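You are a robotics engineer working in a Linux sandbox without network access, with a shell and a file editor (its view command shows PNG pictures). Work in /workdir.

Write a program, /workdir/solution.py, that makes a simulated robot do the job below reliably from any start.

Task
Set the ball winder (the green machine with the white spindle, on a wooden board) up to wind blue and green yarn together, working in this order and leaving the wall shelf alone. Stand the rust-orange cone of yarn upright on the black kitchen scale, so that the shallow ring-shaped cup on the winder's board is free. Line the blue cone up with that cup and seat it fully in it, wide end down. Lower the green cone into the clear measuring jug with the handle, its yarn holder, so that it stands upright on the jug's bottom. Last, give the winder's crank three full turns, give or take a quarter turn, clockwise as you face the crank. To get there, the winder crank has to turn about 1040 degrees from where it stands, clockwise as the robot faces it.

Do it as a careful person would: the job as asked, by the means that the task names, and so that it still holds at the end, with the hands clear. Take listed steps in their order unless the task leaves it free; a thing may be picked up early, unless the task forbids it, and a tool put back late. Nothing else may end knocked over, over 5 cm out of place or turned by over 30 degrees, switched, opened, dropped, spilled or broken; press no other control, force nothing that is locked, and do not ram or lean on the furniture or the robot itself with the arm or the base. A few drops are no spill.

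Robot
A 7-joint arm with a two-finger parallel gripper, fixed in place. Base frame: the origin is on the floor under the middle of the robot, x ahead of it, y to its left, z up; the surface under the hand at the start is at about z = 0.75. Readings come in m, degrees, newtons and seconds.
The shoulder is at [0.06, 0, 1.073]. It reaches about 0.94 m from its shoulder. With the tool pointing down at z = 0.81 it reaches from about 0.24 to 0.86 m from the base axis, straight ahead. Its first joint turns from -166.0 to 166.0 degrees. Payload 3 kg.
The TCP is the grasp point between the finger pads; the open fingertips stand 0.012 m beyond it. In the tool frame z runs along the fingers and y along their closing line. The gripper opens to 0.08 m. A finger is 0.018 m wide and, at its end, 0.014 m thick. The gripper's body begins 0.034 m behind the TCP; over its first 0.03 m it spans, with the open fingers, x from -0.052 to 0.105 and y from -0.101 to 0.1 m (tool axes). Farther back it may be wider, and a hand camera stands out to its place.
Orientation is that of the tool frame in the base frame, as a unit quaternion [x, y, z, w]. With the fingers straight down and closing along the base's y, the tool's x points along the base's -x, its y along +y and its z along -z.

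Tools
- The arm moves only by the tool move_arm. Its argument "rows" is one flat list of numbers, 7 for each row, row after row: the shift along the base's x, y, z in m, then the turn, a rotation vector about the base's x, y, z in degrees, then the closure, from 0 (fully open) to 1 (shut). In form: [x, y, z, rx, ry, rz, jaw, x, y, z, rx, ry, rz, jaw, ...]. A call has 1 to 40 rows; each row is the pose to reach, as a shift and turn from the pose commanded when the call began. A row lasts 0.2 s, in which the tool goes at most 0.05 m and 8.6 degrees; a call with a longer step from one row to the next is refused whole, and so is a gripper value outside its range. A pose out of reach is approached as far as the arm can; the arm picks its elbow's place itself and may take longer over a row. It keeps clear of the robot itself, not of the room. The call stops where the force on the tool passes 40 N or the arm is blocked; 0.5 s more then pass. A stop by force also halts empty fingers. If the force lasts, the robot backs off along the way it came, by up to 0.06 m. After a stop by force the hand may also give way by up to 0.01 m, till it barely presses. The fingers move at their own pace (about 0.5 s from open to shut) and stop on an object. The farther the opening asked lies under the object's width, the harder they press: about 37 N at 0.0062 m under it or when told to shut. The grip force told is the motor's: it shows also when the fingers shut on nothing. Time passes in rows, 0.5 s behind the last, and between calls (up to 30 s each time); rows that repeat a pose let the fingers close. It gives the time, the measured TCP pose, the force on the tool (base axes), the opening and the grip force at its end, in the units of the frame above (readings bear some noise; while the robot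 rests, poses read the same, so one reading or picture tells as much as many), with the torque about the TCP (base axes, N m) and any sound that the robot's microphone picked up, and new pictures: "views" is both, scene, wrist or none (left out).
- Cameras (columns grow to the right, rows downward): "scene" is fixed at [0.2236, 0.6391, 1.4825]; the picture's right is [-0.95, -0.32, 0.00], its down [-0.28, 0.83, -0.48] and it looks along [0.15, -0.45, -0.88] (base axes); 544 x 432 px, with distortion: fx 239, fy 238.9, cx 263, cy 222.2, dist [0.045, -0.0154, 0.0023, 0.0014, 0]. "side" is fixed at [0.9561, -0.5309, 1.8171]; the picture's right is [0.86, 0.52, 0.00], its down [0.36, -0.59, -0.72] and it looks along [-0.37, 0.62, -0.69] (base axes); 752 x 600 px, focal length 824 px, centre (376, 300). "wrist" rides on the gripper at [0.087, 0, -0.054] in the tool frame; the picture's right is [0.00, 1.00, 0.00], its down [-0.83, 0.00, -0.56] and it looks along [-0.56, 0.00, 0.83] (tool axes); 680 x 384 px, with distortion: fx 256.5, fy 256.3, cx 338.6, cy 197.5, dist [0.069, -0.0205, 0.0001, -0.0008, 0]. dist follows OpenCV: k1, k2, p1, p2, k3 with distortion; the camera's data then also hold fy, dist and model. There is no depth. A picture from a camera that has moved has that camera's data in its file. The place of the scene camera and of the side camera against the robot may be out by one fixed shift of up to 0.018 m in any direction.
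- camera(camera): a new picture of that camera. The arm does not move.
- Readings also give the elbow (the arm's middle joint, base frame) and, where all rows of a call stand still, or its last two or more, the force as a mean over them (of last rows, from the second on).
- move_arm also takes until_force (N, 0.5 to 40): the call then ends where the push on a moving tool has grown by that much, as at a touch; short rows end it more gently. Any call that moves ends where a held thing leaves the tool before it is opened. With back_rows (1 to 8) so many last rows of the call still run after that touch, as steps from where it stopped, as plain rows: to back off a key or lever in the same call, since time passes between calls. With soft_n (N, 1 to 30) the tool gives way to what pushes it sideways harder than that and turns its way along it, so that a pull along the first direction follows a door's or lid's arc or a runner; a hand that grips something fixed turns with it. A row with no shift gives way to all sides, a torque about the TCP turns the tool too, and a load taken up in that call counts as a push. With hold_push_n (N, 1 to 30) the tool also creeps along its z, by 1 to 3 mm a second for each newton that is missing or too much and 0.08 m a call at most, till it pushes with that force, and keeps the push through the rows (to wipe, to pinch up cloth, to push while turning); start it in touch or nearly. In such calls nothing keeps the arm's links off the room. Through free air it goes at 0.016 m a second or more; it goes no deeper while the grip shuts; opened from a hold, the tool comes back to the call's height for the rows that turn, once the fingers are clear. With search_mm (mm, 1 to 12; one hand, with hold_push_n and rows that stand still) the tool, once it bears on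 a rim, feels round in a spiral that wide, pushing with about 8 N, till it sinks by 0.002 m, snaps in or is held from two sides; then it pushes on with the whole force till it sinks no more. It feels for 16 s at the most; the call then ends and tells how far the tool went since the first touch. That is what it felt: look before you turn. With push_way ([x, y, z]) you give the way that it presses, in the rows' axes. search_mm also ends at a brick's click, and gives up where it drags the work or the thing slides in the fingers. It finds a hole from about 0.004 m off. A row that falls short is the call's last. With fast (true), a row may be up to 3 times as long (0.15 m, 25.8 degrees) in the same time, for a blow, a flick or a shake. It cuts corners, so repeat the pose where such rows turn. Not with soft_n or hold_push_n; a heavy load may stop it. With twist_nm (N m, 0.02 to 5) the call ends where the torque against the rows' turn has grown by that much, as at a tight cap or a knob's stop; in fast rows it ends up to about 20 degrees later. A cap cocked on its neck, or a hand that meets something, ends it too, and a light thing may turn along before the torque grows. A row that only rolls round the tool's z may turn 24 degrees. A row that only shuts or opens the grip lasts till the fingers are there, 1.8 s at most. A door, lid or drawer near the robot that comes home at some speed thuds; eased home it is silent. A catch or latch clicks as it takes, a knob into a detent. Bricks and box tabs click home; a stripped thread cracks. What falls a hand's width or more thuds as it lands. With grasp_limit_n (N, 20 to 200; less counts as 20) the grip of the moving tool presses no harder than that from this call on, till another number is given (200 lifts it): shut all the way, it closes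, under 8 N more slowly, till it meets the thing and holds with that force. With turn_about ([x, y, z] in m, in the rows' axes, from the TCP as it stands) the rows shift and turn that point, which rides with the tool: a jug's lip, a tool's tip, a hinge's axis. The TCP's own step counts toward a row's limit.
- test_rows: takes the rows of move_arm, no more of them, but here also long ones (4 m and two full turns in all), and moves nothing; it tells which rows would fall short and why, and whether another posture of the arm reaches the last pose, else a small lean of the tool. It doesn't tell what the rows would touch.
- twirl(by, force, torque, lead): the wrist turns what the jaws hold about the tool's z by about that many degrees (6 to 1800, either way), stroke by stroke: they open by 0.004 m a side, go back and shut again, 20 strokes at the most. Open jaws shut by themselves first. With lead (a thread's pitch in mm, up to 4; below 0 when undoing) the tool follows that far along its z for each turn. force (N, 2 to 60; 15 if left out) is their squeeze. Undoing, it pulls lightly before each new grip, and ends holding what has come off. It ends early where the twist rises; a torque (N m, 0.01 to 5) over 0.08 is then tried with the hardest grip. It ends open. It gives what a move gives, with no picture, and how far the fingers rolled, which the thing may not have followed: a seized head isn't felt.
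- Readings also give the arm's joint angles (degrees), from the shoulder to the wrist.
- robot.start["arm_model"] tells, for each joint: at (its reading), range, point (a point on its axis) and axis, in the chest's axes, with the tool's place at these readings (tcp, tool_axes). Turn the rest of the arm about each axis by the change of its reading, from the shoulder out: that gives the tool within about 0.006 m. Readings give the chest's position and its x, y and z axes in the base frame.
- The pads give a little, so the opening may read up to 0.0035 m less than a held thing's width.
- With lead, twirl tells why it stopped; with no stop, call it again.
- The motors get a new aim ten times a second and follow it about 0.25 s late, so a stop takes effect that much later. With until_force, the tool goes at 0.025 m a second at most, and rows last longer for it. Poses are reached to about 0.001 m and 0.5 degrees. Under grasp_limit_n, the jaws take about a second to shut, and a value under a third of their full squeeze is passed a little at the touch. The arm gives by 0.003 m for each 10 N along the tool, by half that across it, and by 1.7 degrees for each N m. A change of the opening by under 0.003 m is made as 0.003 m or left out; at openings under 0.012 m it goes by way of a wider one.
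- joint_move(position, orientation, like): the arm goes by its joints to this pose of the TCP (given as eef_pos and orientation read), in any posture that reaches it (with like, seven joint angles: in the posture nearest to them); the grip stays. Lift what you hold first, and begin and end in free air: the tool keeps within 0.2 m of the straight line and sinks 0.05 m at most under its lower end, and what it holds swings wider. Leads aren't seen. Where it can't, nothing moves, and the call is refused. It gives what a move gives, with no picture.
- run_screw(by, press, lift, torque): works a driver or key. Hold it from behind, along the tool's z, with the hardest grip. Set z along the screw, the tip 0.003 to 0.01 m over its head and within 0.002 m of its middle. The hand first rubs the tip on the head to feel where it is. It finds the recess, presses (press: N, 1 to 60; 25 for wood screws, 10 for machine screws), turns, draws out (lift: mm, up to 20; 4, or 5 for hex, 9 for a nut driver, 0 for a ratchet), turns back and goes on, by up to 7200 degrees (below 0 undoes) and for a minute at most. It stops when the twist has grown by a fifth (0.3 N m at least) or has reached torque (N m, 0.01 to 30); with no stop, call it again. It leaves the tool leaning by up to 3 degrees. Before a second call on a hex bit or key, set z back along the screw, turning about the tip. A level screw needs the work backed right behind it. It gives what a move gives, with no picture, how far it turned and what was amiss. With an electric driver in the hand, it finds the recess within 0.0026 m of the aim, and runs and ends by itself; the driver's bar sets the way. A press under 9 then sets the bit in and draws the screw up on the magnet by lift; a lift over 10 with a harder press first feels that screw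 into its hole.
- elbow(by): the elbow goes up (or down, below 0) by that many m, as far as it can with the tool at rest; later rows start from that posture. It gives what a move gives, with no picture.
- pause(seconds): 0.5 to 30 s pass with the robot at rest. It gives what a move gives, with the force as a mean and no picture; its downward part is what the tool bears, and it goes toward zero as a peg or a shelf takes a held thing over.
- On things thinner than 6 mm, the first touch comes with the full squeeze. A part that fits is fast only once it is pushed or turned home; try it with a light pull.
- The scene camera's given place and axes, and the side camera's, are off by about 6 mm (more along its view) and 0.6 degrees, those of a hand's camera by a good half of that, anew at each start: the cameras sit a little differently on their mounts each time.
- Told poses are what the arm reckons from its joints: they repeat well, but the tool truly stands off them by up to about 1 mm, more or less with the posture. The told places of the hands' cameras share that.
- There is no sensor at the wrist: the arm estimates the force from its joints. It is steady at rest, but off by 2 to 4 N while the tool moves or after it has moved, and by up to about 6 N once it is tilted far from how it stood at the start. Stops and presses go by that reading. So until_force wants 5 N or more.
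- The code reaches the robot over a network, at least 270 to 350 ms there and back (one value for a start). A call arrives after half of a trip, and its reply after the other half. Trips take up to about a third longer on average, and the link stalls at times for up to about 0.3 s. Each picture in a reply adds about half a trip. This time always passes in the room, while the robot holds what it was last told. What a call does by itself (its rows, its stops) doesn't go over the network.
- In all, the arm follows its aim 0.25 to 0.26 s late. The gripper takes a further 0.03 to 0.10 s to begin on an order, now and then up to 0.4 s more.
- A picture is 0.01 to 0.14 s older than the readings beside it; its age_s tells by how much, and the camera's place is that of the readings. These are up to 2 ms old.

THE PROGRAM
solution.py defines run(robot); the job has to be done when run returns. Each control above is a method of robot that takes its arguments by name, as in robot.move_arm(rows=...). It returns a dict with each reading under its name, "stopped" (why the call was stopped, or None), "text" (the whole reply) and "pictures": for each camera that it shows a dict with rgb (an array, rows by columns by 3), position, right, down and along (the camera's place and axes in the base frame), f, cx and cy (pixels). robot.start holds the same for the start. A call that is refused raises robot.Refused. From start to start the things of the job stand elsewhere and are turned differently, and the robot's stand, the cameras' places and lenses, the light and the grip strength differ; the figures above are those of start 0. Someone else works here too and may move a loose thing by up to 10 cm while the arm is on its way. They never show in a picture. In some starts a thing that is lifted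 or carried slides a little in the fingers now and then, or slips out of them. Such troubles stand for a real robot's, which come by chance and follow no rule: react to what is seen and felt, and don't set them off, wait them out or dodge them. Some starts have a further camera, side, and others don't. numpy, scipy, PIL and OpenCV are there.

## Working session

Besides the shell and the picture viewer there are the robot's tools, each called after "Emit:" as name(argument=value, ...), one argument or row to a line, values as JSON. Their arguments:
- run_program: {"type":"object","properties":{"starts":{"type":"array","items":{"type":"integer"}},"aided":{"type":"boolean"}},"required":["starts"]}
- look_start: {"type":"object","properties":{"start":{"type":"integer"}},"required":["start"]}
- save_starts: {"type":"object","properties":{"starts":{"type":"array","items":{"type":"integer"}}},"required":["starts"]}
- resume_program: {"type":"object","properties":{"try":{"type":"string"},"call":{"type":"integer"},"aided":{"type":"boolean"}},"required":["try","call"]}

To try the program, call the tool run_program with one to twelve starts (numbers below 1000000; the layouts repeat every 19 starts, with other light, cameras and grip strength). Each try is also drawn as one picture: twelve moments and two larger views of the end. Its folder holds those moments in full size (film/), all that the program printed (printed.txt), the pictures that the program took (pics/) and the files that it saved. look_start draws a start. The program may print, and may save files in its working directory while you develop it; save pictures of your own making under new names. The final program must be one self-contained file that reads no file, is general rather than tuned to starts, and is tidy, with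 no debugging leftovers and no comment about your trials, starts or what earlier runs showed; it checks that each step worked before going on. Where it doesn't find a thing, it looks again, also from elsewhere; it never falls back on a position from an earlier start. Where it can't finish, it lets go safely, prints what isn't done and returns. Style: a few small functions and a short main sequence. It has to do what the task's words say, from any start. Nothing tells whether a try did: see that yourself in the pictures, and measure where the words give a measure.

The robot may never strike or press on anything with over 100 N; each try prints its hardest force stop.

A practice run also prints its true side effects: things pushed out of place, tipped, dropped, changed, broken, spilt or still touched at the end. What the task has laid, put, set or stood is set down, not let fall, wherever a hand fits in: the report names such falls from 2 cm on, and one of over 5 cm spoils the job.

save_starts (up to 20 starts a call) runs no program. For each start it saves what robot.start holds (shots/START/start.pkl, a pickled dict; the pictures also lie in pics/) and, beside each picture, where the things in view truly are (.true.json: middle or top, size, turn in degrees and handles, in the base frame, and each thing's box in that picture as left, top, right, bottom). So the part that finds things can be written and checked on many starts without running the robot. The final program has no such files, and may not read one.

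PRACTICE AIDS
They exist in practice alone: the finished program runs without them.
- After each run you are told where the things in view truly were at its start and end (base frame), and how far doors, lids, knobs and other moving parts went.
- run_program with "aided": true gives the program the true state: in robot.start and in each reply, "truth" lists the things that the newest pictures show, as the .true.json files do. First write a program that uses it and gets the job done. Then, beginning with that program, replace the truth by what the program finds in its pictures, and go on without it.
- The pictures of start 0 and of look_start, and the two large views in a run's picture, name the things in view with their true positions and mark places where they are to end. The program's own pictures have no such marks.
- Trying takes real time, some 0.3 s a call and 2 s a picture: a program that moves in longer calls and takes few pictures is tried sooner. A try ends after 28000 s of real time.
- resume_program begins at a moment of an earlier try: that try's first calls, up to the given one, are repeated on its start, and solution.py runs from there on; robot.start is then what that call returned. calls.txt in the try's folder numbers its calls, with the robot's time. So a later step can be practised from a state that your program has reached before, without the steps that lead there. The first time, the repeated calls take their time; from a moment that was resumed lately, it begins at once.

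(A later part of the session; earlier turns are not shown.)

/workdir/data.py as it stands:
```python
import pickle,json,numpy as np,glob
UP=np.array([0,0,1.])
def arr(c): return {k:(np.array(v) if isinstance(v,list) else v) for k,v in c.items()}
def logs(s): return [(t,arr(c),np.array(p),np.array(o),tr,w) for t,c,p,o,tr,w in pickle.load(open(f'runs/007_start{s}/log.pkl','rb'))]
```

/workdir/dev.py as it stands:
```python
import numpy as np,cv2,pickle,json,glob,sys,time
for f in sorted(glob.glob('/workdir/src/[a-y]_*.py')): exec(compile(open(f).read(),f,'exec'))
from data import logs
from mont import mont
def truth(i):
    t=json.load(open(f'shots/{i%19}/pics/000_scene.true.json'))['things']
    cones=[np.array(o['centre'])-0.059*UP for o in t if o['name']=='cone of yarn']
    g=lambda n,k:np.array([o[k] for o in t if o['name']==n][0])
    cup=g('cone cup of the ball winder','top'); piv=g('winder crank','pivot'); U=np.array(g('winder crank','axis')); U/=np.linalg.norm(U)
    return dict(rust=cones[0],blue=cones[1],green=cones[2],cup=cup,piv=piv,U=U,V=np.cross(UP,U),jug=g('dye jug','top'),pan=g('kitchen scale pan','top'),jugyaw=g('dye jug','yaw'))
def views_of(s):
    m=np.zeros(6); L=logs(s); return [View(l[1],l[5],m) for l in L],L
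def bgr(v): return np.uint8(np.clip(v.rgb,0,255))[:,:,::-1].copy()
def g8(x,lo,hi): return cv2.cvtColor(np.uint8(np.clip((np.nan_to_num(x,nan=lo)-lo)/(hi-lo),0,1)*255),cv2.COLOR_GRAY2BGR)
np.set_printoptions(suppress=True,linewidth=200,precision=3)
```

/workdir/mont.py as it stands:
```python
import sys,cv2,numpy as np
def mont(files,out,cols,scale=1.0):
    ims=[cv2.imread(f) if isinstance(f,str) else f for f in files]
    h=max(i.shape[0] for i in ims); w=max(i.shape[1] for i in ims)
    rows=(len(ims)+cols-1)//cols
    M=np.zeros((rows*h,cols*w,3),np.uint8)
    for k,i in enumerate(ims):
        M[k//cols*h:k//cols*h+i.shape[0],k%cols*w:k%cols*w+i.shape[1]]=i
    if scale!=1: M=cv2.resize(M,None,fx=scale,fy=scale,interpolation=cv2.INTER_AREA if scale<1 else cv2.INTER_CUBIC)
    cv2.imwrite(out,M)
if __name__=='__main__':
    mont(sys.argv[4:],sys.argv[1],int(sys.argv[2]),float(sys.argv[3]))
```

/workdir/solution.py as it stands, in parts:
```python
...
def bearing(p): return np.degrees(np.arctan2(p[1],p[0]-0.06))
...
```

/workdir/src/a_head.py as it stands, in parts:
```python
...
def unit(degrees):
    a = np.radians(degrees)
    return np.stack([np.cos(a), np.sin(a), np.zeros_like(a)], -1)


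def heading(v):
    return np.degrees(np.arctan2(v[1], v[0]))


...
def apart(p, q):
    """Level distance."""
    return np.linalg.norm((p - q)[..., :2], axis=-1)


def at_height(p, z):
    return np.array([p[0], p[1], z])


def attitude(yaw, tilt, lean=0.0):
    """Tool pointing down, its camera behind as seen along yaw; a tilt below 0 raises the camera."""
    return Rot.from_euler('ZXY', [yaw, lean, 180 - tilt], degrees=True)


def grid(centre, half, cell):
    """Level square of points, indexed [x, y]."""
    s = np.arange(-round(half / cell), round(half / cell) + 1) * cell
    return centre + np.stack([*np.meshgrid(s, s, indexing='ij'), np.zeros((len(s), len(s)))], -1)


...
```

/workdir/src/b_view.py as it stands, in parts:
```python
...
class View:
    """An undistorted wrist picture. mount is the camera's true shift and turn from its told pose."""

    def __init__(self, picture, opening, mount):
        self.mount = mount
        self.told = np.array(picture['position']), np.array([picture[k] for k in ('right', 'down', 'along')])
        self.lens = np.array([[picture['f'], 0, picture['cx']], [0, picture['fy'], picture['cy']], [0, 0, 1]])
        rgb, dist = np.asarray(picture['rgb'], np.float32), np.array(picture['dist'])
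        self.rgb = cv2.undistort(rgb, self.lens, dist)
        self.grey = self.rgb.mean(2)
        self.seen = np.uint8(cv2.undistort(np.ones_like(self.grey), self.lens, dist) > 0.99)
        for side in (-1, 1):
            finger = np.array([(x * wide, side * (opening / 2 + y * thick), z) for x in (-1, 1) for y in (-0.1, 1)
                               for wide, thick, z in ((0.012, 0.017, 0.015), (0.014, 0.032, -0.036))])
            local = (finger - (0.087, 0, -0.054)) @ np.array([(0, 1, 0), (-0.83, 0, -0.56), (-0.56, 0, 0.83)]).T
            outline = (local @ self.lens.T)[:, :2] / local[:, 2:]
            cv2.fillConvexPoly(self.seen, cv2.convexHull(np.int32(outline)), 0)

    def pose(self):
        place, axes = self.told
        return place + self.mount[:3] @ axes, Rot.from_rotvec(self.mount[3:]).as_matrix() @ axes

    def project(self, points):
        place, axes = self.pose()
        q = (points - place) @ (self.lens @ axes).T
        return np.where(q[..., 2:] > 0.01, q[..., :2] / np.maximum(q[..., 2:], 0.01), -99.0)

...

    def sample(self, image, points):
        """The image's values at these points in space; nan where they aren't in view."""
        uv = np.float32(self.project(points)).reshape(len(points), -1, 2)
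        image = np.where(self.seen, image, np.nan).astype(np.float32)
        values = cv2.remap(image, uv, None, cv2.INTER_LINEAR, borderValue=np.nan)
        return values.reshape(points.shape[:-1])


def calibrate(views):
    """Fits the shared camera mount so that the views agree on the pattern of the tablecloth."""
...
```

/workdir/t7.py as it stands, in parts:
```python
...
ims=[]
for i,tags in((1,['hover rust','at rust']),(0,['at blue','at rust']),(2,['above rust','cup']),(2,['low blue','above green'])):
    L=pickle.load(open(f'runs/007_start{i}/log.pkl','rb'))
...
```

View /workdir/v/a.png

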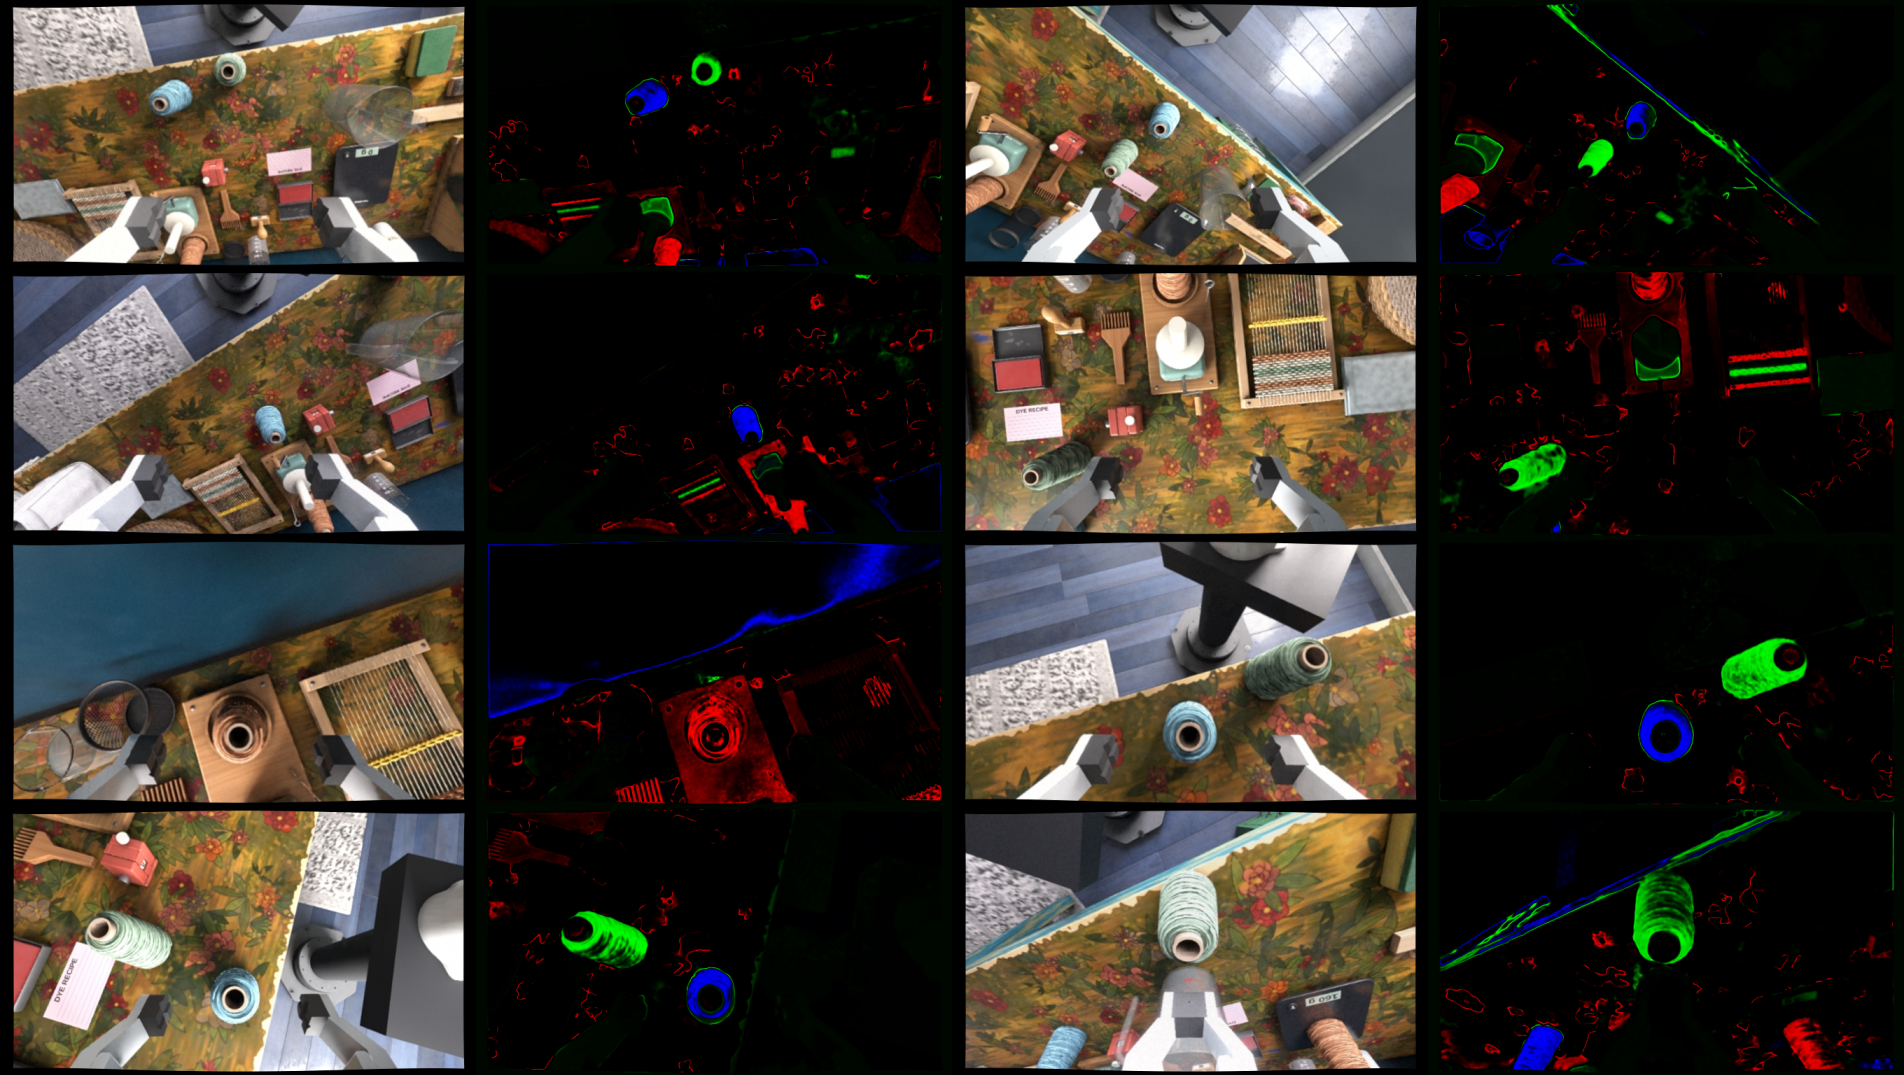

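```bash
cd /workdir; cat > c7.py <<'E'
from dev import *
# radial profiles around true centres
def prof(v,c,rs,img=None):
    img=v.grey if img is None else img
    return np.array([np.nanmedian(v.sample(img,c+r*unit(np.arange(0,360,5.)))) for r in rs])
for s in (0,2,5):
    V,L=views_of(s); S=truth(s); calibrate(V[:8]); T=[l[0] for l in L]
    rs=np.arange(.006,.02,.001)
    print('r   ',rs*1000)
    for k,tag in(('rust','hover rust'),('blue','hover blue'),('green','hover green')):
        print(k,prof(V[T.index(tag)],S[k]+.118*UP,rs).round())
    rs=np.arange(.034,.056,.001); print('r   ',rs*1000)
    print('cup top',prof(V[T.index('cup')],S['cup']+.012*UP,rs).round())
    print('cup flr',prof(V[T.index('cup')],S['cup'],rs).round())
    print('disc',prof(V[7],at_height(S['piv']+.061*S['U'],.835),rs).round())
    rs=np.arange(.05,.068,.001); print('r   ',rs*1000)
    print('jug',prof(V[5],at_height(S['jug'],.895),rs,V[5].rgb[...,2]).round())
    ims=[] if s==0 else ims
    for v,c in((V[T.index('cup')],S['cup']+.012*UP),(V[7],at_height(S['piv']+.061*S['U'],.835)),(V[6],at_height(S['piv']+.061*S['U'],.835)),(V[5],at_height(S['jug'],.895))):
        P=grid(c,.1,.0005); ims.append(np.uint8(np.nan_to_num(np.dstack([v.sample(v.rgb[...,i],P) for i in(2,1,0)]))))
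mont(ims,'v/a.png',4,1)
E
python3 c7.py 2>/dev/null
```

```text
r    [ 6.  7.  8.  9. 10. 11. 12. 13. 14. 15. 16. 17. 18. 19.]
rust [  6.  12.  17.  53. 143. 178. 169. 122.  87.  78.  88. 128. 120. 116.]
blue [ 16.  27.  35.  74. 129. 163. 158. 120.  86.  87.  93. 103. 130. 142.]
green [ 17.  24.  26.  65. 107. 139. 135.  99.  79.  87.  78.  74.  76.  86.]
r    [34. 35. 36. 37. 38. 39. 40. 41. 42. 43. 44. 45. 46. 47. 48. 49. 50. 51. 52. 53. 54. 55.]
cup top [103. 101.  99.  96.  89.  84.  79.  71.  64.  60.  58.  66.  98. 124. 128. 123. 109.  92.  90.  90.  90.  93.]
cup flr [104. 102. 100.  99.  96.  92.  88.  81.  74.  69.  64.  60.  68.  93. 113. 126. 125. 124. 117. 110.  90.  90.]
disc [225. 226. 226. 227. 225. 223. 223. 221. 211. 200. 183. 146. 140. 133. 131. 129. 126. 124. 124. 124. 125. 127.]
r    [50. 51. 52. 53. 54. 55. 56. 57. 58. 59. 60. 61. 62. 63. 64. 65. 66. 67.]
jug [ 58.  59.  62.  67.  70.  71.  72.  83. 102. 101.  79.  62.  57.  52.  52.  54.  54.  53.]
r    [ 6.  7.  8.  9. 10. 11. 12. 13. 14. 15. 16. 17. 18. 19.]
rust [  7.  10.  14.  48. 154. 170. 173. 124.  96.  82.  93. 106. 124. 158.]
blue [ 14.  20.  30.  59. 180. 226. 223. 168. 174. 186. 152. 140. 139. 176.]
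green [ 39.  41.  43.  74. 168. 202. 198. 139. 119. 115. 109. 109. 118. 144.]
r    [34. 35. 36. 37. 38. 39. 40. 41. 42. 43. 44. 45. 46. 47. 48. 49. 50. 51. 52. 53. 54. 55.]
cup top [127. 123. 118. 113. 108. 102.  97.  91.  84.  76.  79.  94. 129. 145. 149. 142. 132. 118. 105.  99. 101. 105.]
cup flr [128. 126. 124. 121. 115. 109. 102.  96.  90.  84.  77.  71.  68.  89. 132. 150. 150. 146. 137. 112.  99.  98.]
disc [242. 242. 242. 242. 242. 242. 242. 231. 215. 196. 167. 143. 135. 131. 129. 129. 128. 129. 128. 128. 127. 127.]
r    [50. 51. 52. 53. 54. 55. 56. 57. 58. 59. 60. 61. 62. 63. 64. 65. 66. 67.]
jug [56. 56. 56. 56. 62. 66. 73. 74. 85. 95. 87. 67. 57. 52. 52. 50. 49. 49.]
r    [ 6.  7.  8.  9. 10. 11. 12. 13. 14. 15. 16. 17. 18. 19.]
rust [  7.  10.  19.  34. 153. 110. 147. 141. 103.  72.  79.  84. 128. 127.]
blue [  6.  10.  17.  31.  87. 124. 108.  58.  56.  63.  75.  72.  86.  96.]
green [ 34.  35.  38. 112. 156. 161. 165. 154.  96. 104.  98.  88.  96.  87.]
r    [34. 35. 36. 37. 38. 39. 40. 41. 42. 43. 44. 45. 46. 47. 48. 49. 50. 51. 52. 53. 54. 55.]
cup top [104. 103. 100.  96.  93.  87.  83.  74.  67.  65.  75.  97. 118. 123. 122. 127. 120. 105.  91.  91.  93.  94.]
cup flr [106. 103. 101.  99.  97.  95.  91.  85.  77.  72.  66.  75.  97. 106. 117. 122. 120. 114. 120. 116. 109.  97.]
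disc [190. 189. 190. 189. 189. 190. 189. 189. 189. 181. 167. 114. 107. 103. 101.  99.  97.  97.  99. 102. 104. 102.]
r    [50. 51. 52. 53. 54. 55. 56. 57. 58. 59. 60. 61. 62. 63. 64. 65. 66. 67.]
jug [71. 70. 66. 78. 71. 78. 84. 88. 95. 92. 78. 67. 58. 58. 56. 56. 55. 51.]
```

View /workdir/v/a.png

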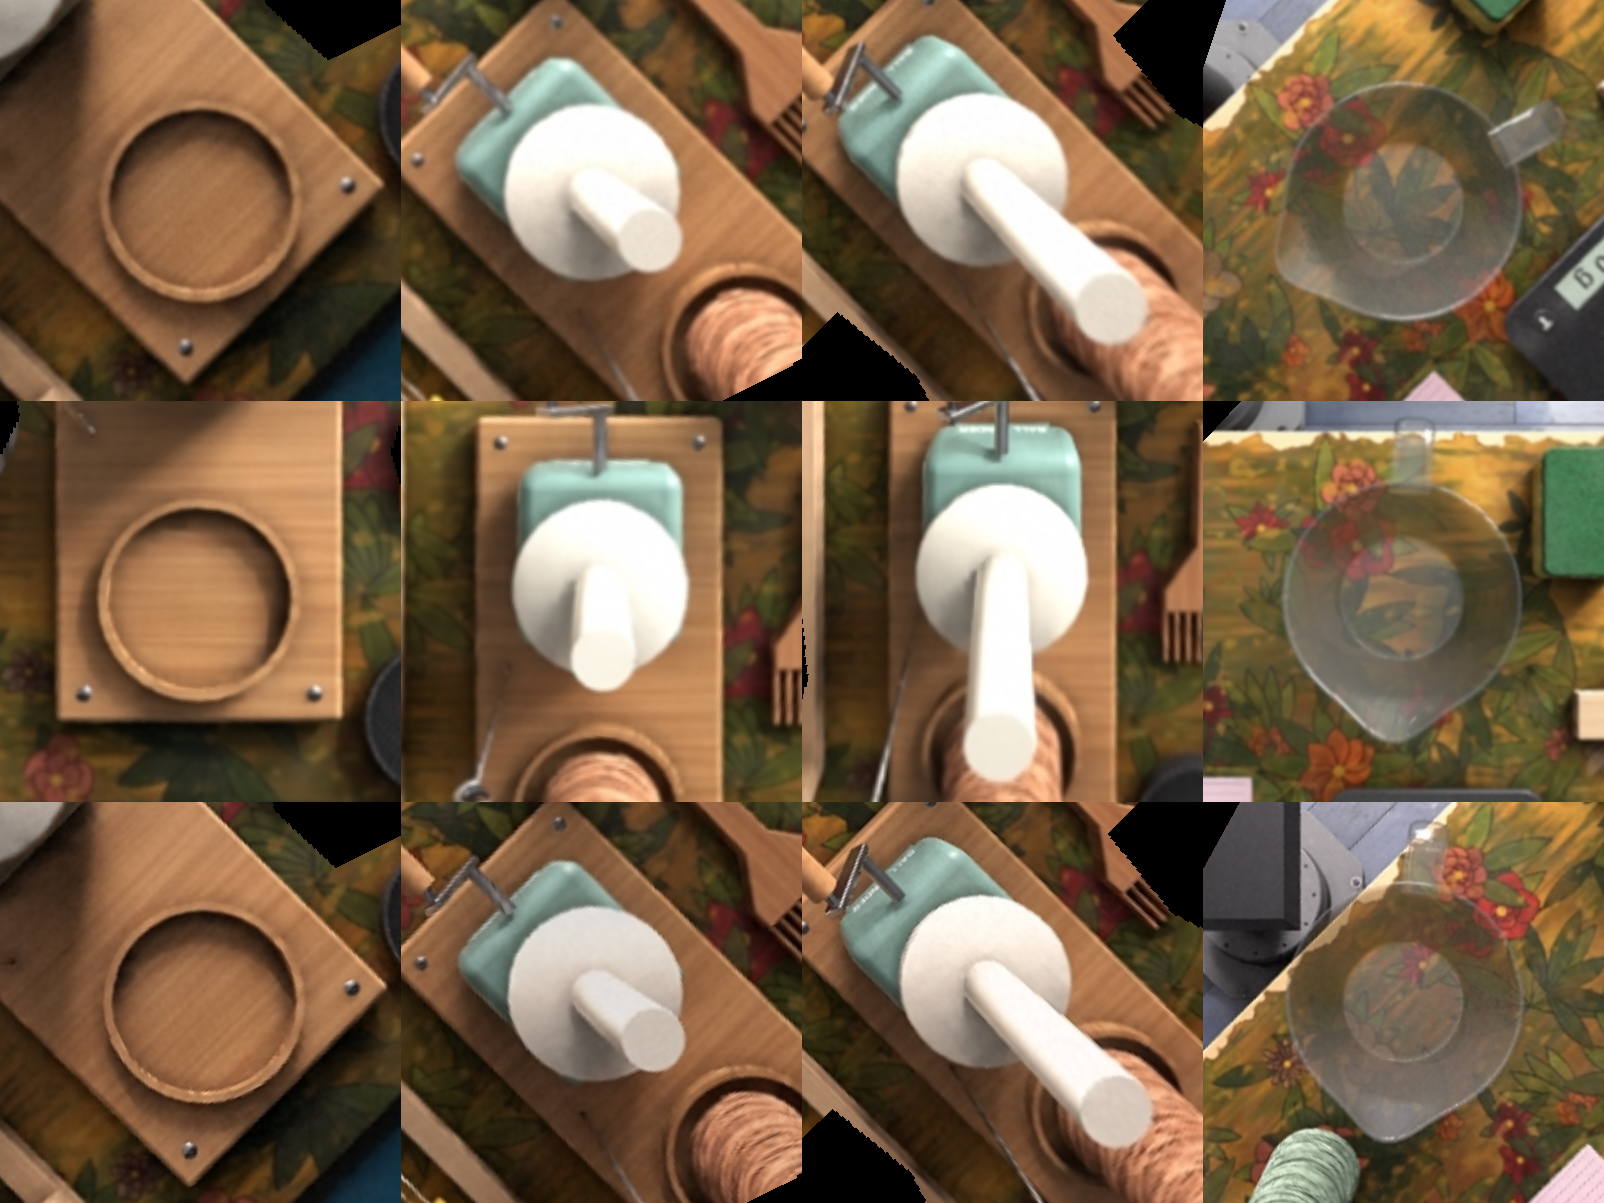

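```bash
cd /workdir; python3 - <<'E'
import re
s=open('src/b_view.py').read()
old=s[s.index("        for side in (-1, 1):\n            finger"):s.index("    def pose(self):")]
s=s.replace(old,"\n").replace("def __init__(self, picture, opening, mount):","def __init__(self, picture, mount):")
s=s.replace('''    def sample(self, image, points):''','''    def outline(self, points):
        """Mask of the convex shape that these points span."""
        uv = self.project(points)
        corners = cv2.convexHull(np.int32(16 * uv[np.any(uv != -99, axis=1)].clip(-9999, 9999)))
        mask = np.zeros_like(self.seen)
        return mask if corners is None else cv2.fillConvexPoly(mask, corners, 1, shift=4)

    def sample(self, image, points):''')
open('src/b_view.py','w').write(s)
E
cat > src/e_arm.py <<'E'

# ---------------------------------------------------------------- the arm

CAMERA = np.array([0.087, 0, -0.054])
GAZE = np.array([-0.56, 0, 0.83])
FINGER = np.array([(x * wide, y * thick, z) for x in (-1, 1) for y in (0, 1)
                   for wide, thick, z in ((0.011, 0.016, 0.014), (0.014, 0.032, -0.036))])
# Balls (x, y, z, radius) in the tool frame that cover the hand, its camera and the open fingers.
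HAND = np.array([(0, 0, z, 0.05) for z in (-0.25, -0.2, -0.15, -0.12)] + [(0, -0.068, -0.127, 0.03)]
                + [(0, y, z, r) for y in np.linspace(-0.08, 0.08, 7) for z, r in ((-0.056, 0.023), (-0.085, 0.03))]
                + [(-0.033, 0, -0.07, 0.022), (0.05, 0, -0.07, 0.018), (0.088, 0, -0.058, 0.024)]
                + [(0, s * y, z, r) for s in (-1, 1) for y, z, r in ((0.047, 0.003, 0.01), (0.054, -0.02, 0.014))])


def twist(position, turn):
    """The hand's yaw from the direction in which the arm reaches out, within the last joint's range."""
    return (heading(turn.apply([0, 1, 0])) - 90 - bearing(position) + 135) % 360 - 135


class Chain:
    """The arm's kinematics with the elbow up."""

    def __init__(self, start):
        model, chest = start['arm_model'], np.array(start['chest position'])
        self.zero, self.limits = np.radians(model['at']), np.radians(model['range'])
        self.points, self.axes = np.array(model['point']) + chest, np.array(model['axis'])
        self.tcp, self.tool = np.array(model['tcp']) + chest, np.array(model['tool_axes']).T
        self.limits[3, 1] += 0.14  # the arm gains this much near its base by swinging the elbow out
        along, across = self.axes[4], self.axes[5]
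        self.forearm = np.array([(*(self.points[5] - back * along + side * across), r) for back, side, r in (
            (0.3, 0, 0.06), (0.22, 0, 0.06), (0.17, 0.08, 0.04), (0.12, 0.08, 0.04), (0.06, 0.08, 0.04),
            (0, 0.075, 0.057), (0, 0.04, 0.057), (0, 0, 0.057))])

    def frames(self, q):
        turns, shifts = [np.eye(3)], [np.zeros(3)]
        for step, point in zip(Rot.from_rotvec(self.axes * (q - self.zero)[:, None]).as_matrix(), self.points):
            shifts.append(shifts[-1] + turns[-1] @ (point - step @ point))
            turns.append(turns[-1] @ step)
        return np.array(turns[1:]), np.array(shifts[1:])

    def solve(self, position, turn):
        """Joint angles for a pose, or None."""
        q, free = np.radians([bearing(position), 30, 0, 110, 0, 40, -twist(position, turn)]), [0, 1, 3, 4, 5, 6]
        for _ in range(30):
            turns, shifts = self.frames(q)
            tcp, tool = turns[6] @ self.tcp + shifts[6], turns[6] @ self.tool
            error = np.r_[position - tcp, 0.2 * Rot.from_matrix(turn.as_matrix() @ tool.T).as_rotvec()]
            if np.linalg.norm(error) < 5e-4:
                return q
            axes, points = np.einsum('nij,nj->ni', turns, self.axes), np.einsum('nij,nj->ni', turns, self.points)
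            slope = np.c_[np.cross(axes, tcp - points - shifts), 0.2 * axes][free]
            step = np.linalg.solve(slope @ slope.T + 1e-5 * np.eye(6), slope @ error)
            q[free] += step * min(1, 0.4 / np.abs(step).max())
            q = np.clip(q, *self.limits.T)
        return None

    def balls(self, position, turn):
        """Balls that cover the hand and forearm at a pose, and the joints' least play; None out of reach."""
        q = self.solve(position, turn)
        if q is None:
            return None
        turns, shifts = self.frames(q)
        centres = np.r_[position + turn.apply(HAND[:, :3]), self.forearm[:, :3] @ turns[4].T + shifts[4]]
        play = min(np.abs(q[:, None] - self.limits).min(), q[3] - np.radians(33))
        return centres, np.r_[HAND[:, 3], self.forearm[:, 3]], play


class Arm:
    """Moves the hand and takes its pictures."""

    def __init__(self, robot):
        self.robot, self.chain = robot, Chain(robot.start)
        self.mount, self.opening = np.zeros(6), 0.08
        self.note(robot.start)

    def note(self, reply):
        self.position, self.turn = np.array(reply['eef_pos']), Rot.from_quat(reply['orientation'])
        self.width, self.force = reply['gripper_width'], np.array(reply['wrist_force'])
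        return not reply['stopped']

    def is_at(self, position, turn):
        return np.linalg.norm(position - self.position) < 0.005 and (turn * self.turn.inv()).magnitude() < 0.05

    def follow(self, poses, step=0.04, **options):
        """Goes through the poses; False where the arm was stopped or fell short."""
        path = [(self.position, self.turn)]
        for position, turn in poses + poses[-1:]:
            start, old = path[-1]
            swing = (turn * old.inv()).as_rotvec()
            n = int(max(np.linalg.norm(position - start) / step, np.linalg.norm(swing) / 0.12)) + 1
            path += [(start + (position - start) * k / n, Rot.from_rotvec(swing * k / n) * old) for k in range(1, n + 1)]
        for first in range(1, len(path), 38):
            part = path[first:first + 38]
            rows = [(*(p - self.position), *(t * self.turn.inv()).as_rotvec(degrees=True), 1 - self.opening / 0.08)
                    for p, t in part]
            if not (self.note(self.robot.move_arm(rows=np.ravel(rows).tolist(), **options)) and self.is_at(*part[-1])):
                return False
        return True

    def go(self, position, turn=None, **options):
        return self.follow([(position, self.turn if turn is None else turn)], **options)

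    def rise(self, z):
        return self.position[2] > z - 0.003 or self.go(at_height(self.position, z))

    def grip(self, opening):
        self.opening = opening
        self.note(self.robot.move_arm(rows=[0, 0, 0, 0, 0, 0, 1 - opening / 0.08] * 4))
        return self.width

    def travel(self, position, turn):
        """Takes the empty hand to a pose by way of the free air near the robot."""
        def gate(p):
            level = SHOULDER + min(apart(p, SHOULDER), 0.62) * unit(bearing(p))
            return at_height(level, max(p[2], 0.94)), at_height(level, max(p[2], 1.03))

        self.rise(0.94)
        if not self.is_at(gate(self.position)[1], self.turn):
            self.follow([(p, self.turn) for p in gate(self.position)])
        low, high = gate(position)
        q = self.chain.solve(high, turn)
        like = {} if q is None else {'like': np.degrees(q).tolist()}
        self.note(self.robot.joint_move(position=high.tolist(), orientation=turn.as_quat().tolist(), **like))
        return self.follow([(p, turn) for p in (low, at_height(position, low[2]), position)])

    def look(self):
        view = View(self.robot.camera(camera='wrist')['pictures']['wrist'], self.mount)
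        for side in (-1, 1):
            finger = (FINGER + (0, self.width / 2, 0)) * (1, side, 1)
            view.seen &= 1 - view.outline(self.position + self.turn.apply(finger))
        return view

E
cat > src/z_log.py <<'E'

# ---- practice logging
import pickle, time
class Spy:
    def __init__(s, robot):
        s.r=robot; s.start=robot.start; s.Refused=robot.Refused; s.pics=[]; s.last=robot.start; s.f=open('log.txt','w'); s.n=0; s.tag=''; s.S={}; s.truth(robot.start)
    def say(s,*a): print(*a,file=s.f,flush=True)
    def truth(s,r):
        for o in r.get('truth') or []:
            k=o['name']; p=np.array(o.get('centre',o.get('top',[0,0,0])))
            if k in('lock of wool','dye jug','winder spindle') or p[2]>1.2: continue
            if k=='cone of yarn':
                s.say('      cone',p,'tilt',o['tilt'],'yaw',o['yaw'],'rel',((p-np.array(s.last['eef_pos']))*1000).round()); continue
            if k=='winder crank': s.say('      crank',o['now']); continue
            if k in s.S and np.linalg.norm(s.S[k]-p)>0.002: s.say('      MOVED',k,s.S[k],'->',p)
            s.S[k]=p
    def __getattr__(s,name):
        def call(**kw):
            s.n+=1
            try: r=getattr(s.r,name)(**kw)
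            except s.Refused as e:
                s.say(s.n,name,'REFUSED',e); raise
            who=[f.function for f in inspect.stack()[1:8] if f.function not in('follow','go','call','run','real_run','<module>','<listcomp>')][:3]
            if name=='camera':
                s.pics.append(dict(n=s.n,who=who,pic=r['pictures'][kw['camera']],p=s.last['eef_pos'],q=s.last['orientation'],w=s.last['gripper_width'],truth=r.get('truth'),tag=s.tag))
                s.say(s.n,'PIC',len(s.pics)-1,*who); s.truth(r)
            else:
                s.last=r; p=np.array(r['eef_pos']); R=Rot.from_quat(r['orientation']); e=R.as_euler('ZXY',degrees=True)
                s.say(s.n,f"t{r['clock']:.0f}",name[:5],len(kw.get('rows',[]))//7,'/'.join(who),p.round(3).tolist(),f"r{apart(p,SHOULDER):.2f} tw{twist(p,R):.0f} ti{(360-e[2])%360-180:.0f}",'w',r['gripper_width'],'F',r['wrist_force'],'q',np.round(r['joint angles']).astype(int).tolist(),(r['stopped'] or '')[:80], ' '.join(l for l in r['text'].split('\n') if 'sound' in l or 'short' in l)[:150])
            return r
        return call
    def save(s): pickle.dump(s.pics,open('log.pkl','wb'))
import inspect
real_run=run
def run(robot):
    global SPY
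    SPY=Spy(robot); t=time.process_time()
    try: real_run(SPY)
    finally:
        SPY.save(); print('calls',SPY.n,'pics',len(SPY.pics),'clock',SPY.last['clock'],'cpu',round(time.process_time()-t))
E
cat > collect.py <<'E'
def aim(target, distance, offset, tilt):
    turn = attitude(bearing(target) + offset, tilt)
    return target - turn.apply(distance * GAZE + CAMERA), turn
def run(robot):
    arm=Arm(robot); S={}
    def look(tag):
        robot.tag=tag; v=arm.look()
        for o in robot.pics[-1]['truth']+robot.start['truth']: S.setdefault(o['name'],o)
    b0=bearing(arm.position)
    for b in b0+np.array([-70,-35,0,35,70]):
        p=at_height(SHOULDER+0.33*unit(b),1.15); arm.travel(p,attitude(b,0)) if b==b0-70 else arm.go(p,attitude(b,0))
        look('sweep')
    sp=np.array(S['winder spindle']['pivot']); pan=np.array(S['kitchen scale pan']['top']); jug=np.array(S['dye jug']['top']); U=np.array(S['winder crank']['axis'])
    for k,b in enumerate(np.linspace(bearing(pan),bearing(sp),3)):
        p=at_height(SHOULDER+0.56*unit(b),1.08); arm.travel(p,attitude(b+180,-45)) if k==0 else arm.go(p,attitude(b+180,-45))
        look('flip')
    knob=at_height(sp-0.125*U,0.808)
    arm.travel(*aim(knob+0.03*U,0.27,180,-40)); look('knob1')
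    arm.travel(*aim(knob,0.25,0,0)); look('knob2')
    arm.travel(*aim(at_height(jug,0.895),0.25,0,-34)); look('jug')
E
cat > build.sh <<'E'
#!/bin/bash
# build.sh [main file]: solution.py with practice logging
cd /workdir; cat src/[a-y]_*.py $1 src/z_log.py > solution.py; python3 -c "import solution"
E
chmod +x build.sh; ./build.sh collect.py
```

```text
(no output)
```

Emit:
run_program(
  starts=[16],
  aided=true,
)

```text
start 16: the program crashed; ended at 16 s after 11 calls; force stops 0; side effects: none; picture: runs/008_start16/film.png
truly, at the start (base frame, m): cone of yarn middle [0.835, -0.38, 0.825], turned -90.0 degrees; kitchen scale pan top [0.658, 0.18, 0.768], turned -90.0 degrees; cone of yarn middle [0.345, -0.429, 0.809], turned 161.0 degrees; cone cup of the ball winder top [0.835, -0.38, 0.766], turned -90.0 degrees; cone of yarn middle [0.436, -0.309, 0.809], turned 141.0 degrees; dye jug top [0.325, 0.127, 0.754], turned 11.0 degrees; winder crank middle [0.576, -0.399, 0.83], turned to 40.0 degrees (shut 0.0, open 360.0); counter key middle [0.55, -0.268, 0.807], slid to -0.0 (shut 0.0, open 0.005); stirring stick middle [0.765, -0.253, 1.235], turned -90.0 degrees; number wheel middle [0.546, -0.246, 0.777], turned to -0.0 degrees (shut 0.0, open 360.0); row counter middle [0.55, -0.25, 0.775], turned -90.0 degrees; measuring jug middle [0.339, 0.13, 0.822], turned 11.0 degrees; index card middle [0.565, -0.03, 0.75], turned -90.0 degrees; kitchen scale tare button middle [0.554, 0.125, 0.769], slid to -0.0 (shut 0.0, open 0.002); glass storage jar middle [0.85, -0.05, 1.312], turned -90.0 degrees
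truly, at the end (base frame, m): cone of yarn middle [0.835, -0.38, 0.825], turned -90.0 degrees; kitchen scale pan top [0.658, 0.18, 0.768], turned -90.0 degrees; cone of yarn middle [0.345, -0.429, 0.809], turned 161.0 degrees; cone cup of the ball winder top [0.835, -0.38, 0.766], turned -90.0 degrees; cone of yarn middle [0.436, -0.309, 0.809], turned 141.0 degrees; dye jug top [0.325, 0.127, 0.754], turned 11.0 degrees; winder crank middle [0.576, -0.399, 0.83], turned to 40.0 degrees (shut 0.0, open 360.0); measuring jug middle [0.339, 0.13, 0.822], turned 11.0 degrees; sponge middle [0.32, 0.29, 0.766]; lock of wool middle [0.285, 0.43, 0.76], turned -90.0 degrees; lock of wool middle [0.34, 0.43, 0.76], turned -90.0 degrees; wire drum brush middle [0.41, 0.455, 0.761], turned -90.0 degrees
truly, parts that move: winder crank turns from 0 (shut) to 360 (open) degrees: 40 at the start, 40 to 40 on the way, 40 at the end; counter key slides from 0 (shut) to 5 (open) mm: -0 at the start, -0 to -0 on the way, -0 at the end; number wheel turns from 0 (shut) to 360 (open) degrees: -0 at the start, -0 to -0 on the way, -0 at the end; kitchen scale tare button slides from 0 (shut) to 2 (open) mm: -0 at the start, -0 to -0 on the way, -0 at the end
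calls 11 pics 5 clock 15.8 cpu 0
Traceback (most recent call last):
  File "solution.py", line 319, in run
    try: real_run(SPY)
         ~~~~~~~~^^^^^
  File "solution.py", line 274, in run
    sp=np.array(S['winder spindle']['pivot']); pan=np.array(S['kitchen scale pan']['top']); jug=np.array(S['dye jug']['top']); U=np.array(S['winder crank']['axis'])
                ~^^^^^^^^^^^^^^^^^^
KeyError: 'winder spindle'
```

```bash
cd /workdir; cat shots/*/pics/*.true.json | python3 -c "
import sys,re,collections
print(collections.Counter(re.findall(r'\"name\": \"([^\"]*)\"',sys.stdin.read())))"
sed -i "s/sp=np.array(S\['winder spindle'\]\['pivot'\]);/sp=np.array(S['winder crank']['pivot'])+0.061*np.array(S['winder crank']['axis']);/" collect.py; ./build.sh collect.py; cut -c1-200 runs/008_start16/log.txt | grep -v "^   "
```

```text
Counter({'cone of yarn': 183, 'kitchen scale pan': 57, 'cone cup of the ball winder': 57, 'dye jug': 57, 'winder crank': 57, 'measuring jug': 48, 'counter key': 39, 'number wheel': 36, 'index card': 36, 'row counter': 33, 'kitchen scale tare button': 30, 'ink pad': 18, 'kitchen scale': 18, 'winder spindle': 15, 'sponge': 15, 'stirring stick': 12, 'glass storage jar': 12, 'weaving comb': 6, 'wire drum brush': 3})
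1 t3 joint 0 travel/_run_code/_run_module_as_main [0.088, -0.329, 1.15] r0.33 tw0 ti-0 w 0.08 F [-1.3, -0.5, 0.1] q [-86, -42, 1, 145, 1, 77, -1]  
2 t5 move_ 4 travel/_run_code/_run_module_as_main [0.088, -0.329, 1.15] r0.33 tw-0 ti-0 w 0.08 F [-1.4, -0.9, 0.6] q [-86, -42, 1, 145, 1, 77, 0]  
3 PIC 0 look look _run_code
4 t7 move_ 7 _run_code/_run_module_as_main [0.271, -0.253, 1.15] r0.33 tw-0 ti0 w 0.08 F [-0.5, -1.3, 0.3] q [-67, -44, 13, 145, 9, 78, -9]  
5 PIC 1 look look _run_code
6 t10 move_ 7 _run_code/_run_module_as_main [0.379, -0.086, 1.15] r0.33 tw-0 ti0 w 0.08 F [-0.5, -1.0, 0.9] q [-48, -47, 24, 144, 18, 80, -18]  
7 PIC 2 look look _run_code
8 t13 move_ 7 _run_code/_run_module_as_main [0.37, 0.112, 1.151] r0.33 tw0 ti-0 w 0.08 F [0.2, -0.9, 0.8] q [-3, -45, 18, 145, 13, 79, -13]  
9 PIC 3 look look _run_code
10 t16 move_ 7 _run_code/_run_module_as_main [0.25, 0.27, 1.15] r0.33 tw0 ti0 w 0.08 F [-0.9, -1.0, 0.2] q [16, -49, 29, 144, 22, 82, -22]  
11 PIC 4 look look _run_code
```

Emit:
run_program(
  starts=[16],
  aided=true,
)

```text
start 16: the program ran to its end; ended at 48 s after 29 calls; force stops 0; side effects: none; picture: runs/009_start16/film.png
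truly, at the start (base frame, m): cone of yarn middle [0.835, -0.38, 0.825], turned -90.0 degrees; kitchen scale pan top [0.658, 0.18, 0.768], turned -90.0 degrees; cone of yarn middle [0.345, -0.429, 0.809], turned 161.0 degrees; cone cup of the ball winder top [0.835, -0.38, 0.766], turned -90.0 degrees; cone of yarn middle [0.436, -0.309, 0.809], turned 141.0 degrees; dye jug top [0.325, 0.127, 0.754], turned 11.0 degrees; winder crank middle [0.576, -0.399, 0.83], turned to 40.0 degrees (shut 0.0, open 360.0); counter key middle [0.55, -0.268, 0.807], slid to -0.0 (shut 0.0, open 0.005); stirring stick middle [0.765, -0.253, 1.235], turned -90.0 degrees; number wheel middle [0.546, -0.246, 0.777], turned to -0.0 degrees (shut 0.0, open 360.0); row counter middle [0.55, -0.25, 0.775], turned -90.0 degrees; measuring jug middle [0.339, 0.13, 0.822], turned 11.0 degrees; index card middle [0.565, -0.03, 0.75], turned -90.0 degrees; kitchen scale tare button middle [0.554, 0.125, 0.769], slid to -0.0 (shut 0.0, open 0.002); glass storage jar middle [0.85, -0.05, 1.312], turned -90.0 degrees
truly, at the end (base frame, m): cone of yarn middle [0.835, -0.38, 0.825], turned -90.0 degrees; kitchen scale pan top [0.658, 0.18, 0.768], turned -90.0 degrees; cone of yarn middle [0.345, -0.429, 0.809], turned 161.0 degrees; cone cup of the ball winder top [0.835, -0.38, 0.766], turned -90.0 degrees; cone of yarn middle [0.436, -0.309, 0.809], turned 141.0 degrees; dye jug top [0.325, 0.127, 0.754], turned 11.0 degrees; winder crank middle [0.576, -0.399, 0.83], turned to 40.0 degrees (shut 0.0, open 360.0); measuring jug middle [0.339, 0.13, 0.822], turned 11.0 degrees; sponge middle [0.32, 0.29, 0.766]; kitchen scale tare button middle [0.554, 0.125, 0.769], slid to -0.0 (shut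 0.0, open 0.002); kitchen scale middle [0.64, 0.18, 0.759], turned -90.0 degrees; index card middle [0.565, -0.03, 0.75], turned -90.0 degrees; wire drum brush middle [0.41, 0.455, 0.761], turned -90.0 degrees; lock of wool middle [0.34, 0.43, 0.76], turned -90.0 degrees; lock of wool middle [0.285, 0.43, 0.76], turned -90.0 degrees; hanging batten middle [0.475, 0.45, 0.756], turned -90.0 degrees
truly, parts that move: winder crank turns from 0 (shut) to 360 (open) degrees: 40 at the start, 40 to 40 on the way, 40 at the end; counter key slides from 0 (shut) to 5 (open) mm: -0 at the start, -0 to -0 on the way, -0 at the end; number wheel turns from 0 (shut) to 360 (open) degrees: -0 at the start, -0 to -0 on the way, -0 at the end; kitchen scale tare button slides from 0 (shut) to 2 (open) mm: -0 at the start, -0 to -0 on the way, -0 at the end; mister trigger turns from 0 (shut) to 20 (open) degrees: -0 at the start, -0 to -0 on the way, -0 at the end; button box lid turns from 0 (shut) to 100 (open) degrees: -0 at the start, -0 to -0 on the way, -0 at the end; winder spindle turns from 0 (shut) to 360 (open) degrees: 200 at the start, 200 to 200 on the way, 200 at the end; yellow weft row slides from 0 (shut) to 90 (open) mm: 60 at the start, 60 to 60 on the way, 60 at the end
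calls 29 pics 11 clock 47.0 cpu 0
```

```bash
cd /workdir; sed -i "s/not in('follow','go','call','run','real_run','<module>','<listcomp>')/not in('follow','go','call','run','real_run','look') and f.function[0] not in '_<'/" src/z_log.py; ./build.sh collect.py; cut -c1-200 runs/009_start16/log.txt | grep -v "^   " | tail -18 | sed 's/_run_code//;s/_run_module_as_main//'
```

```text
12 t21 joint 0 travel// [0.595, 0.163, 1.08] r0.56 tw180 ti-45 w 0.08 F [0.3, 2.0, -0.3] q [19, -8, -2, 147, -2, -3, -178]  
13 t22 move_ 4 travel// [0.598, 0.16, 1.08] r0.56 tw180 ti-45 w 0.08 F [0.0, 0.4, -0.4] q [16, -8, 0, 147, -3, -3, -177]  
14 PIC 5 look look 
15 t25 move_ 7 / [0.615, -0.071, 1.08] r0.56 tw180 ti-45 w 0.08 F [-0.3, -0.6, -1.4] q [-1, -8, -8, 147, -10, -4, -172]  
16 PIC 6 look look 
17 t28 move_ 7 / [0.538, -0.291, 1.08] r0.56 tw180 ti-45 w 0.08 F [0.9, 0.2, -0.7] q [-28, -8, -6, 147, -12, -4, -171]  
18 PIC 7 look look 
19 t30 joint 0 travel// [0.542, -0.345, 1.03] r0.59 tw180 ti-40 w 0.08 F [1.4, 0.2, 0.0] q [-26, 2, -9, 141, 2, -3, -182]  
20 t31 move_ 5 travel// [0.54, -0.345, 0.98] r0.59 tw180 ti-40 w 0.08 F [-0.1, -0.4, -1.3] q [-38, 8, 2, 142, 2, -10, -182]  
21 PIC 8 look look 
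22 t34 move_ 4 travel// [0.54, -0.345, 1.03] r0.59 tw180 ti-40 w 0.08 F [1.1, -0.1, -1.1] q [-37, 2, 2, 141, 1, -2, -181]  
23 t39 joint 0 travel// [0.518, -0.348, 1.03] r0.57 tw0 ti0 w 0.08 F [-0.9, -1.3, -0.5] q [-33, 7, -4, 116, 1, 57, -1]  
24 t41 move_ 5 travel// [0.518, -0.348, 0.961] r0.58 tw-0 ti-0 w 0.08 F [0.3, 0.3, 0.8] q [-33, 12, -4, 120, 1, 48, -1]  
25 PIC 9 look look 
26 t43 move_ 4 travel// [0.518, -0.348, 1.031] r0.58 tw-0 ti-0 w 0.08 F [-0.8, -1.0, -0.6] q [-32, 7, -5, 116, 1, 58, 0]  
27 t45 joint 0 travel// [0.363, 0.146, 1.052] r0.34 tw-0 ti-34 w 0.08 F [1.0, 0.7, -0.3] q [24, -13, 1, 134, 0, 93, 0]  
28 t47 move_ 4 travel// [0.363, 0.145, 1.052] r0.34 tw-0 ti-34 w 0.08 F [0.4, 0.9, 0.8] q [24, -13, 1, 134, 0, 93, 0]  
29 PIC 10 look look 
```

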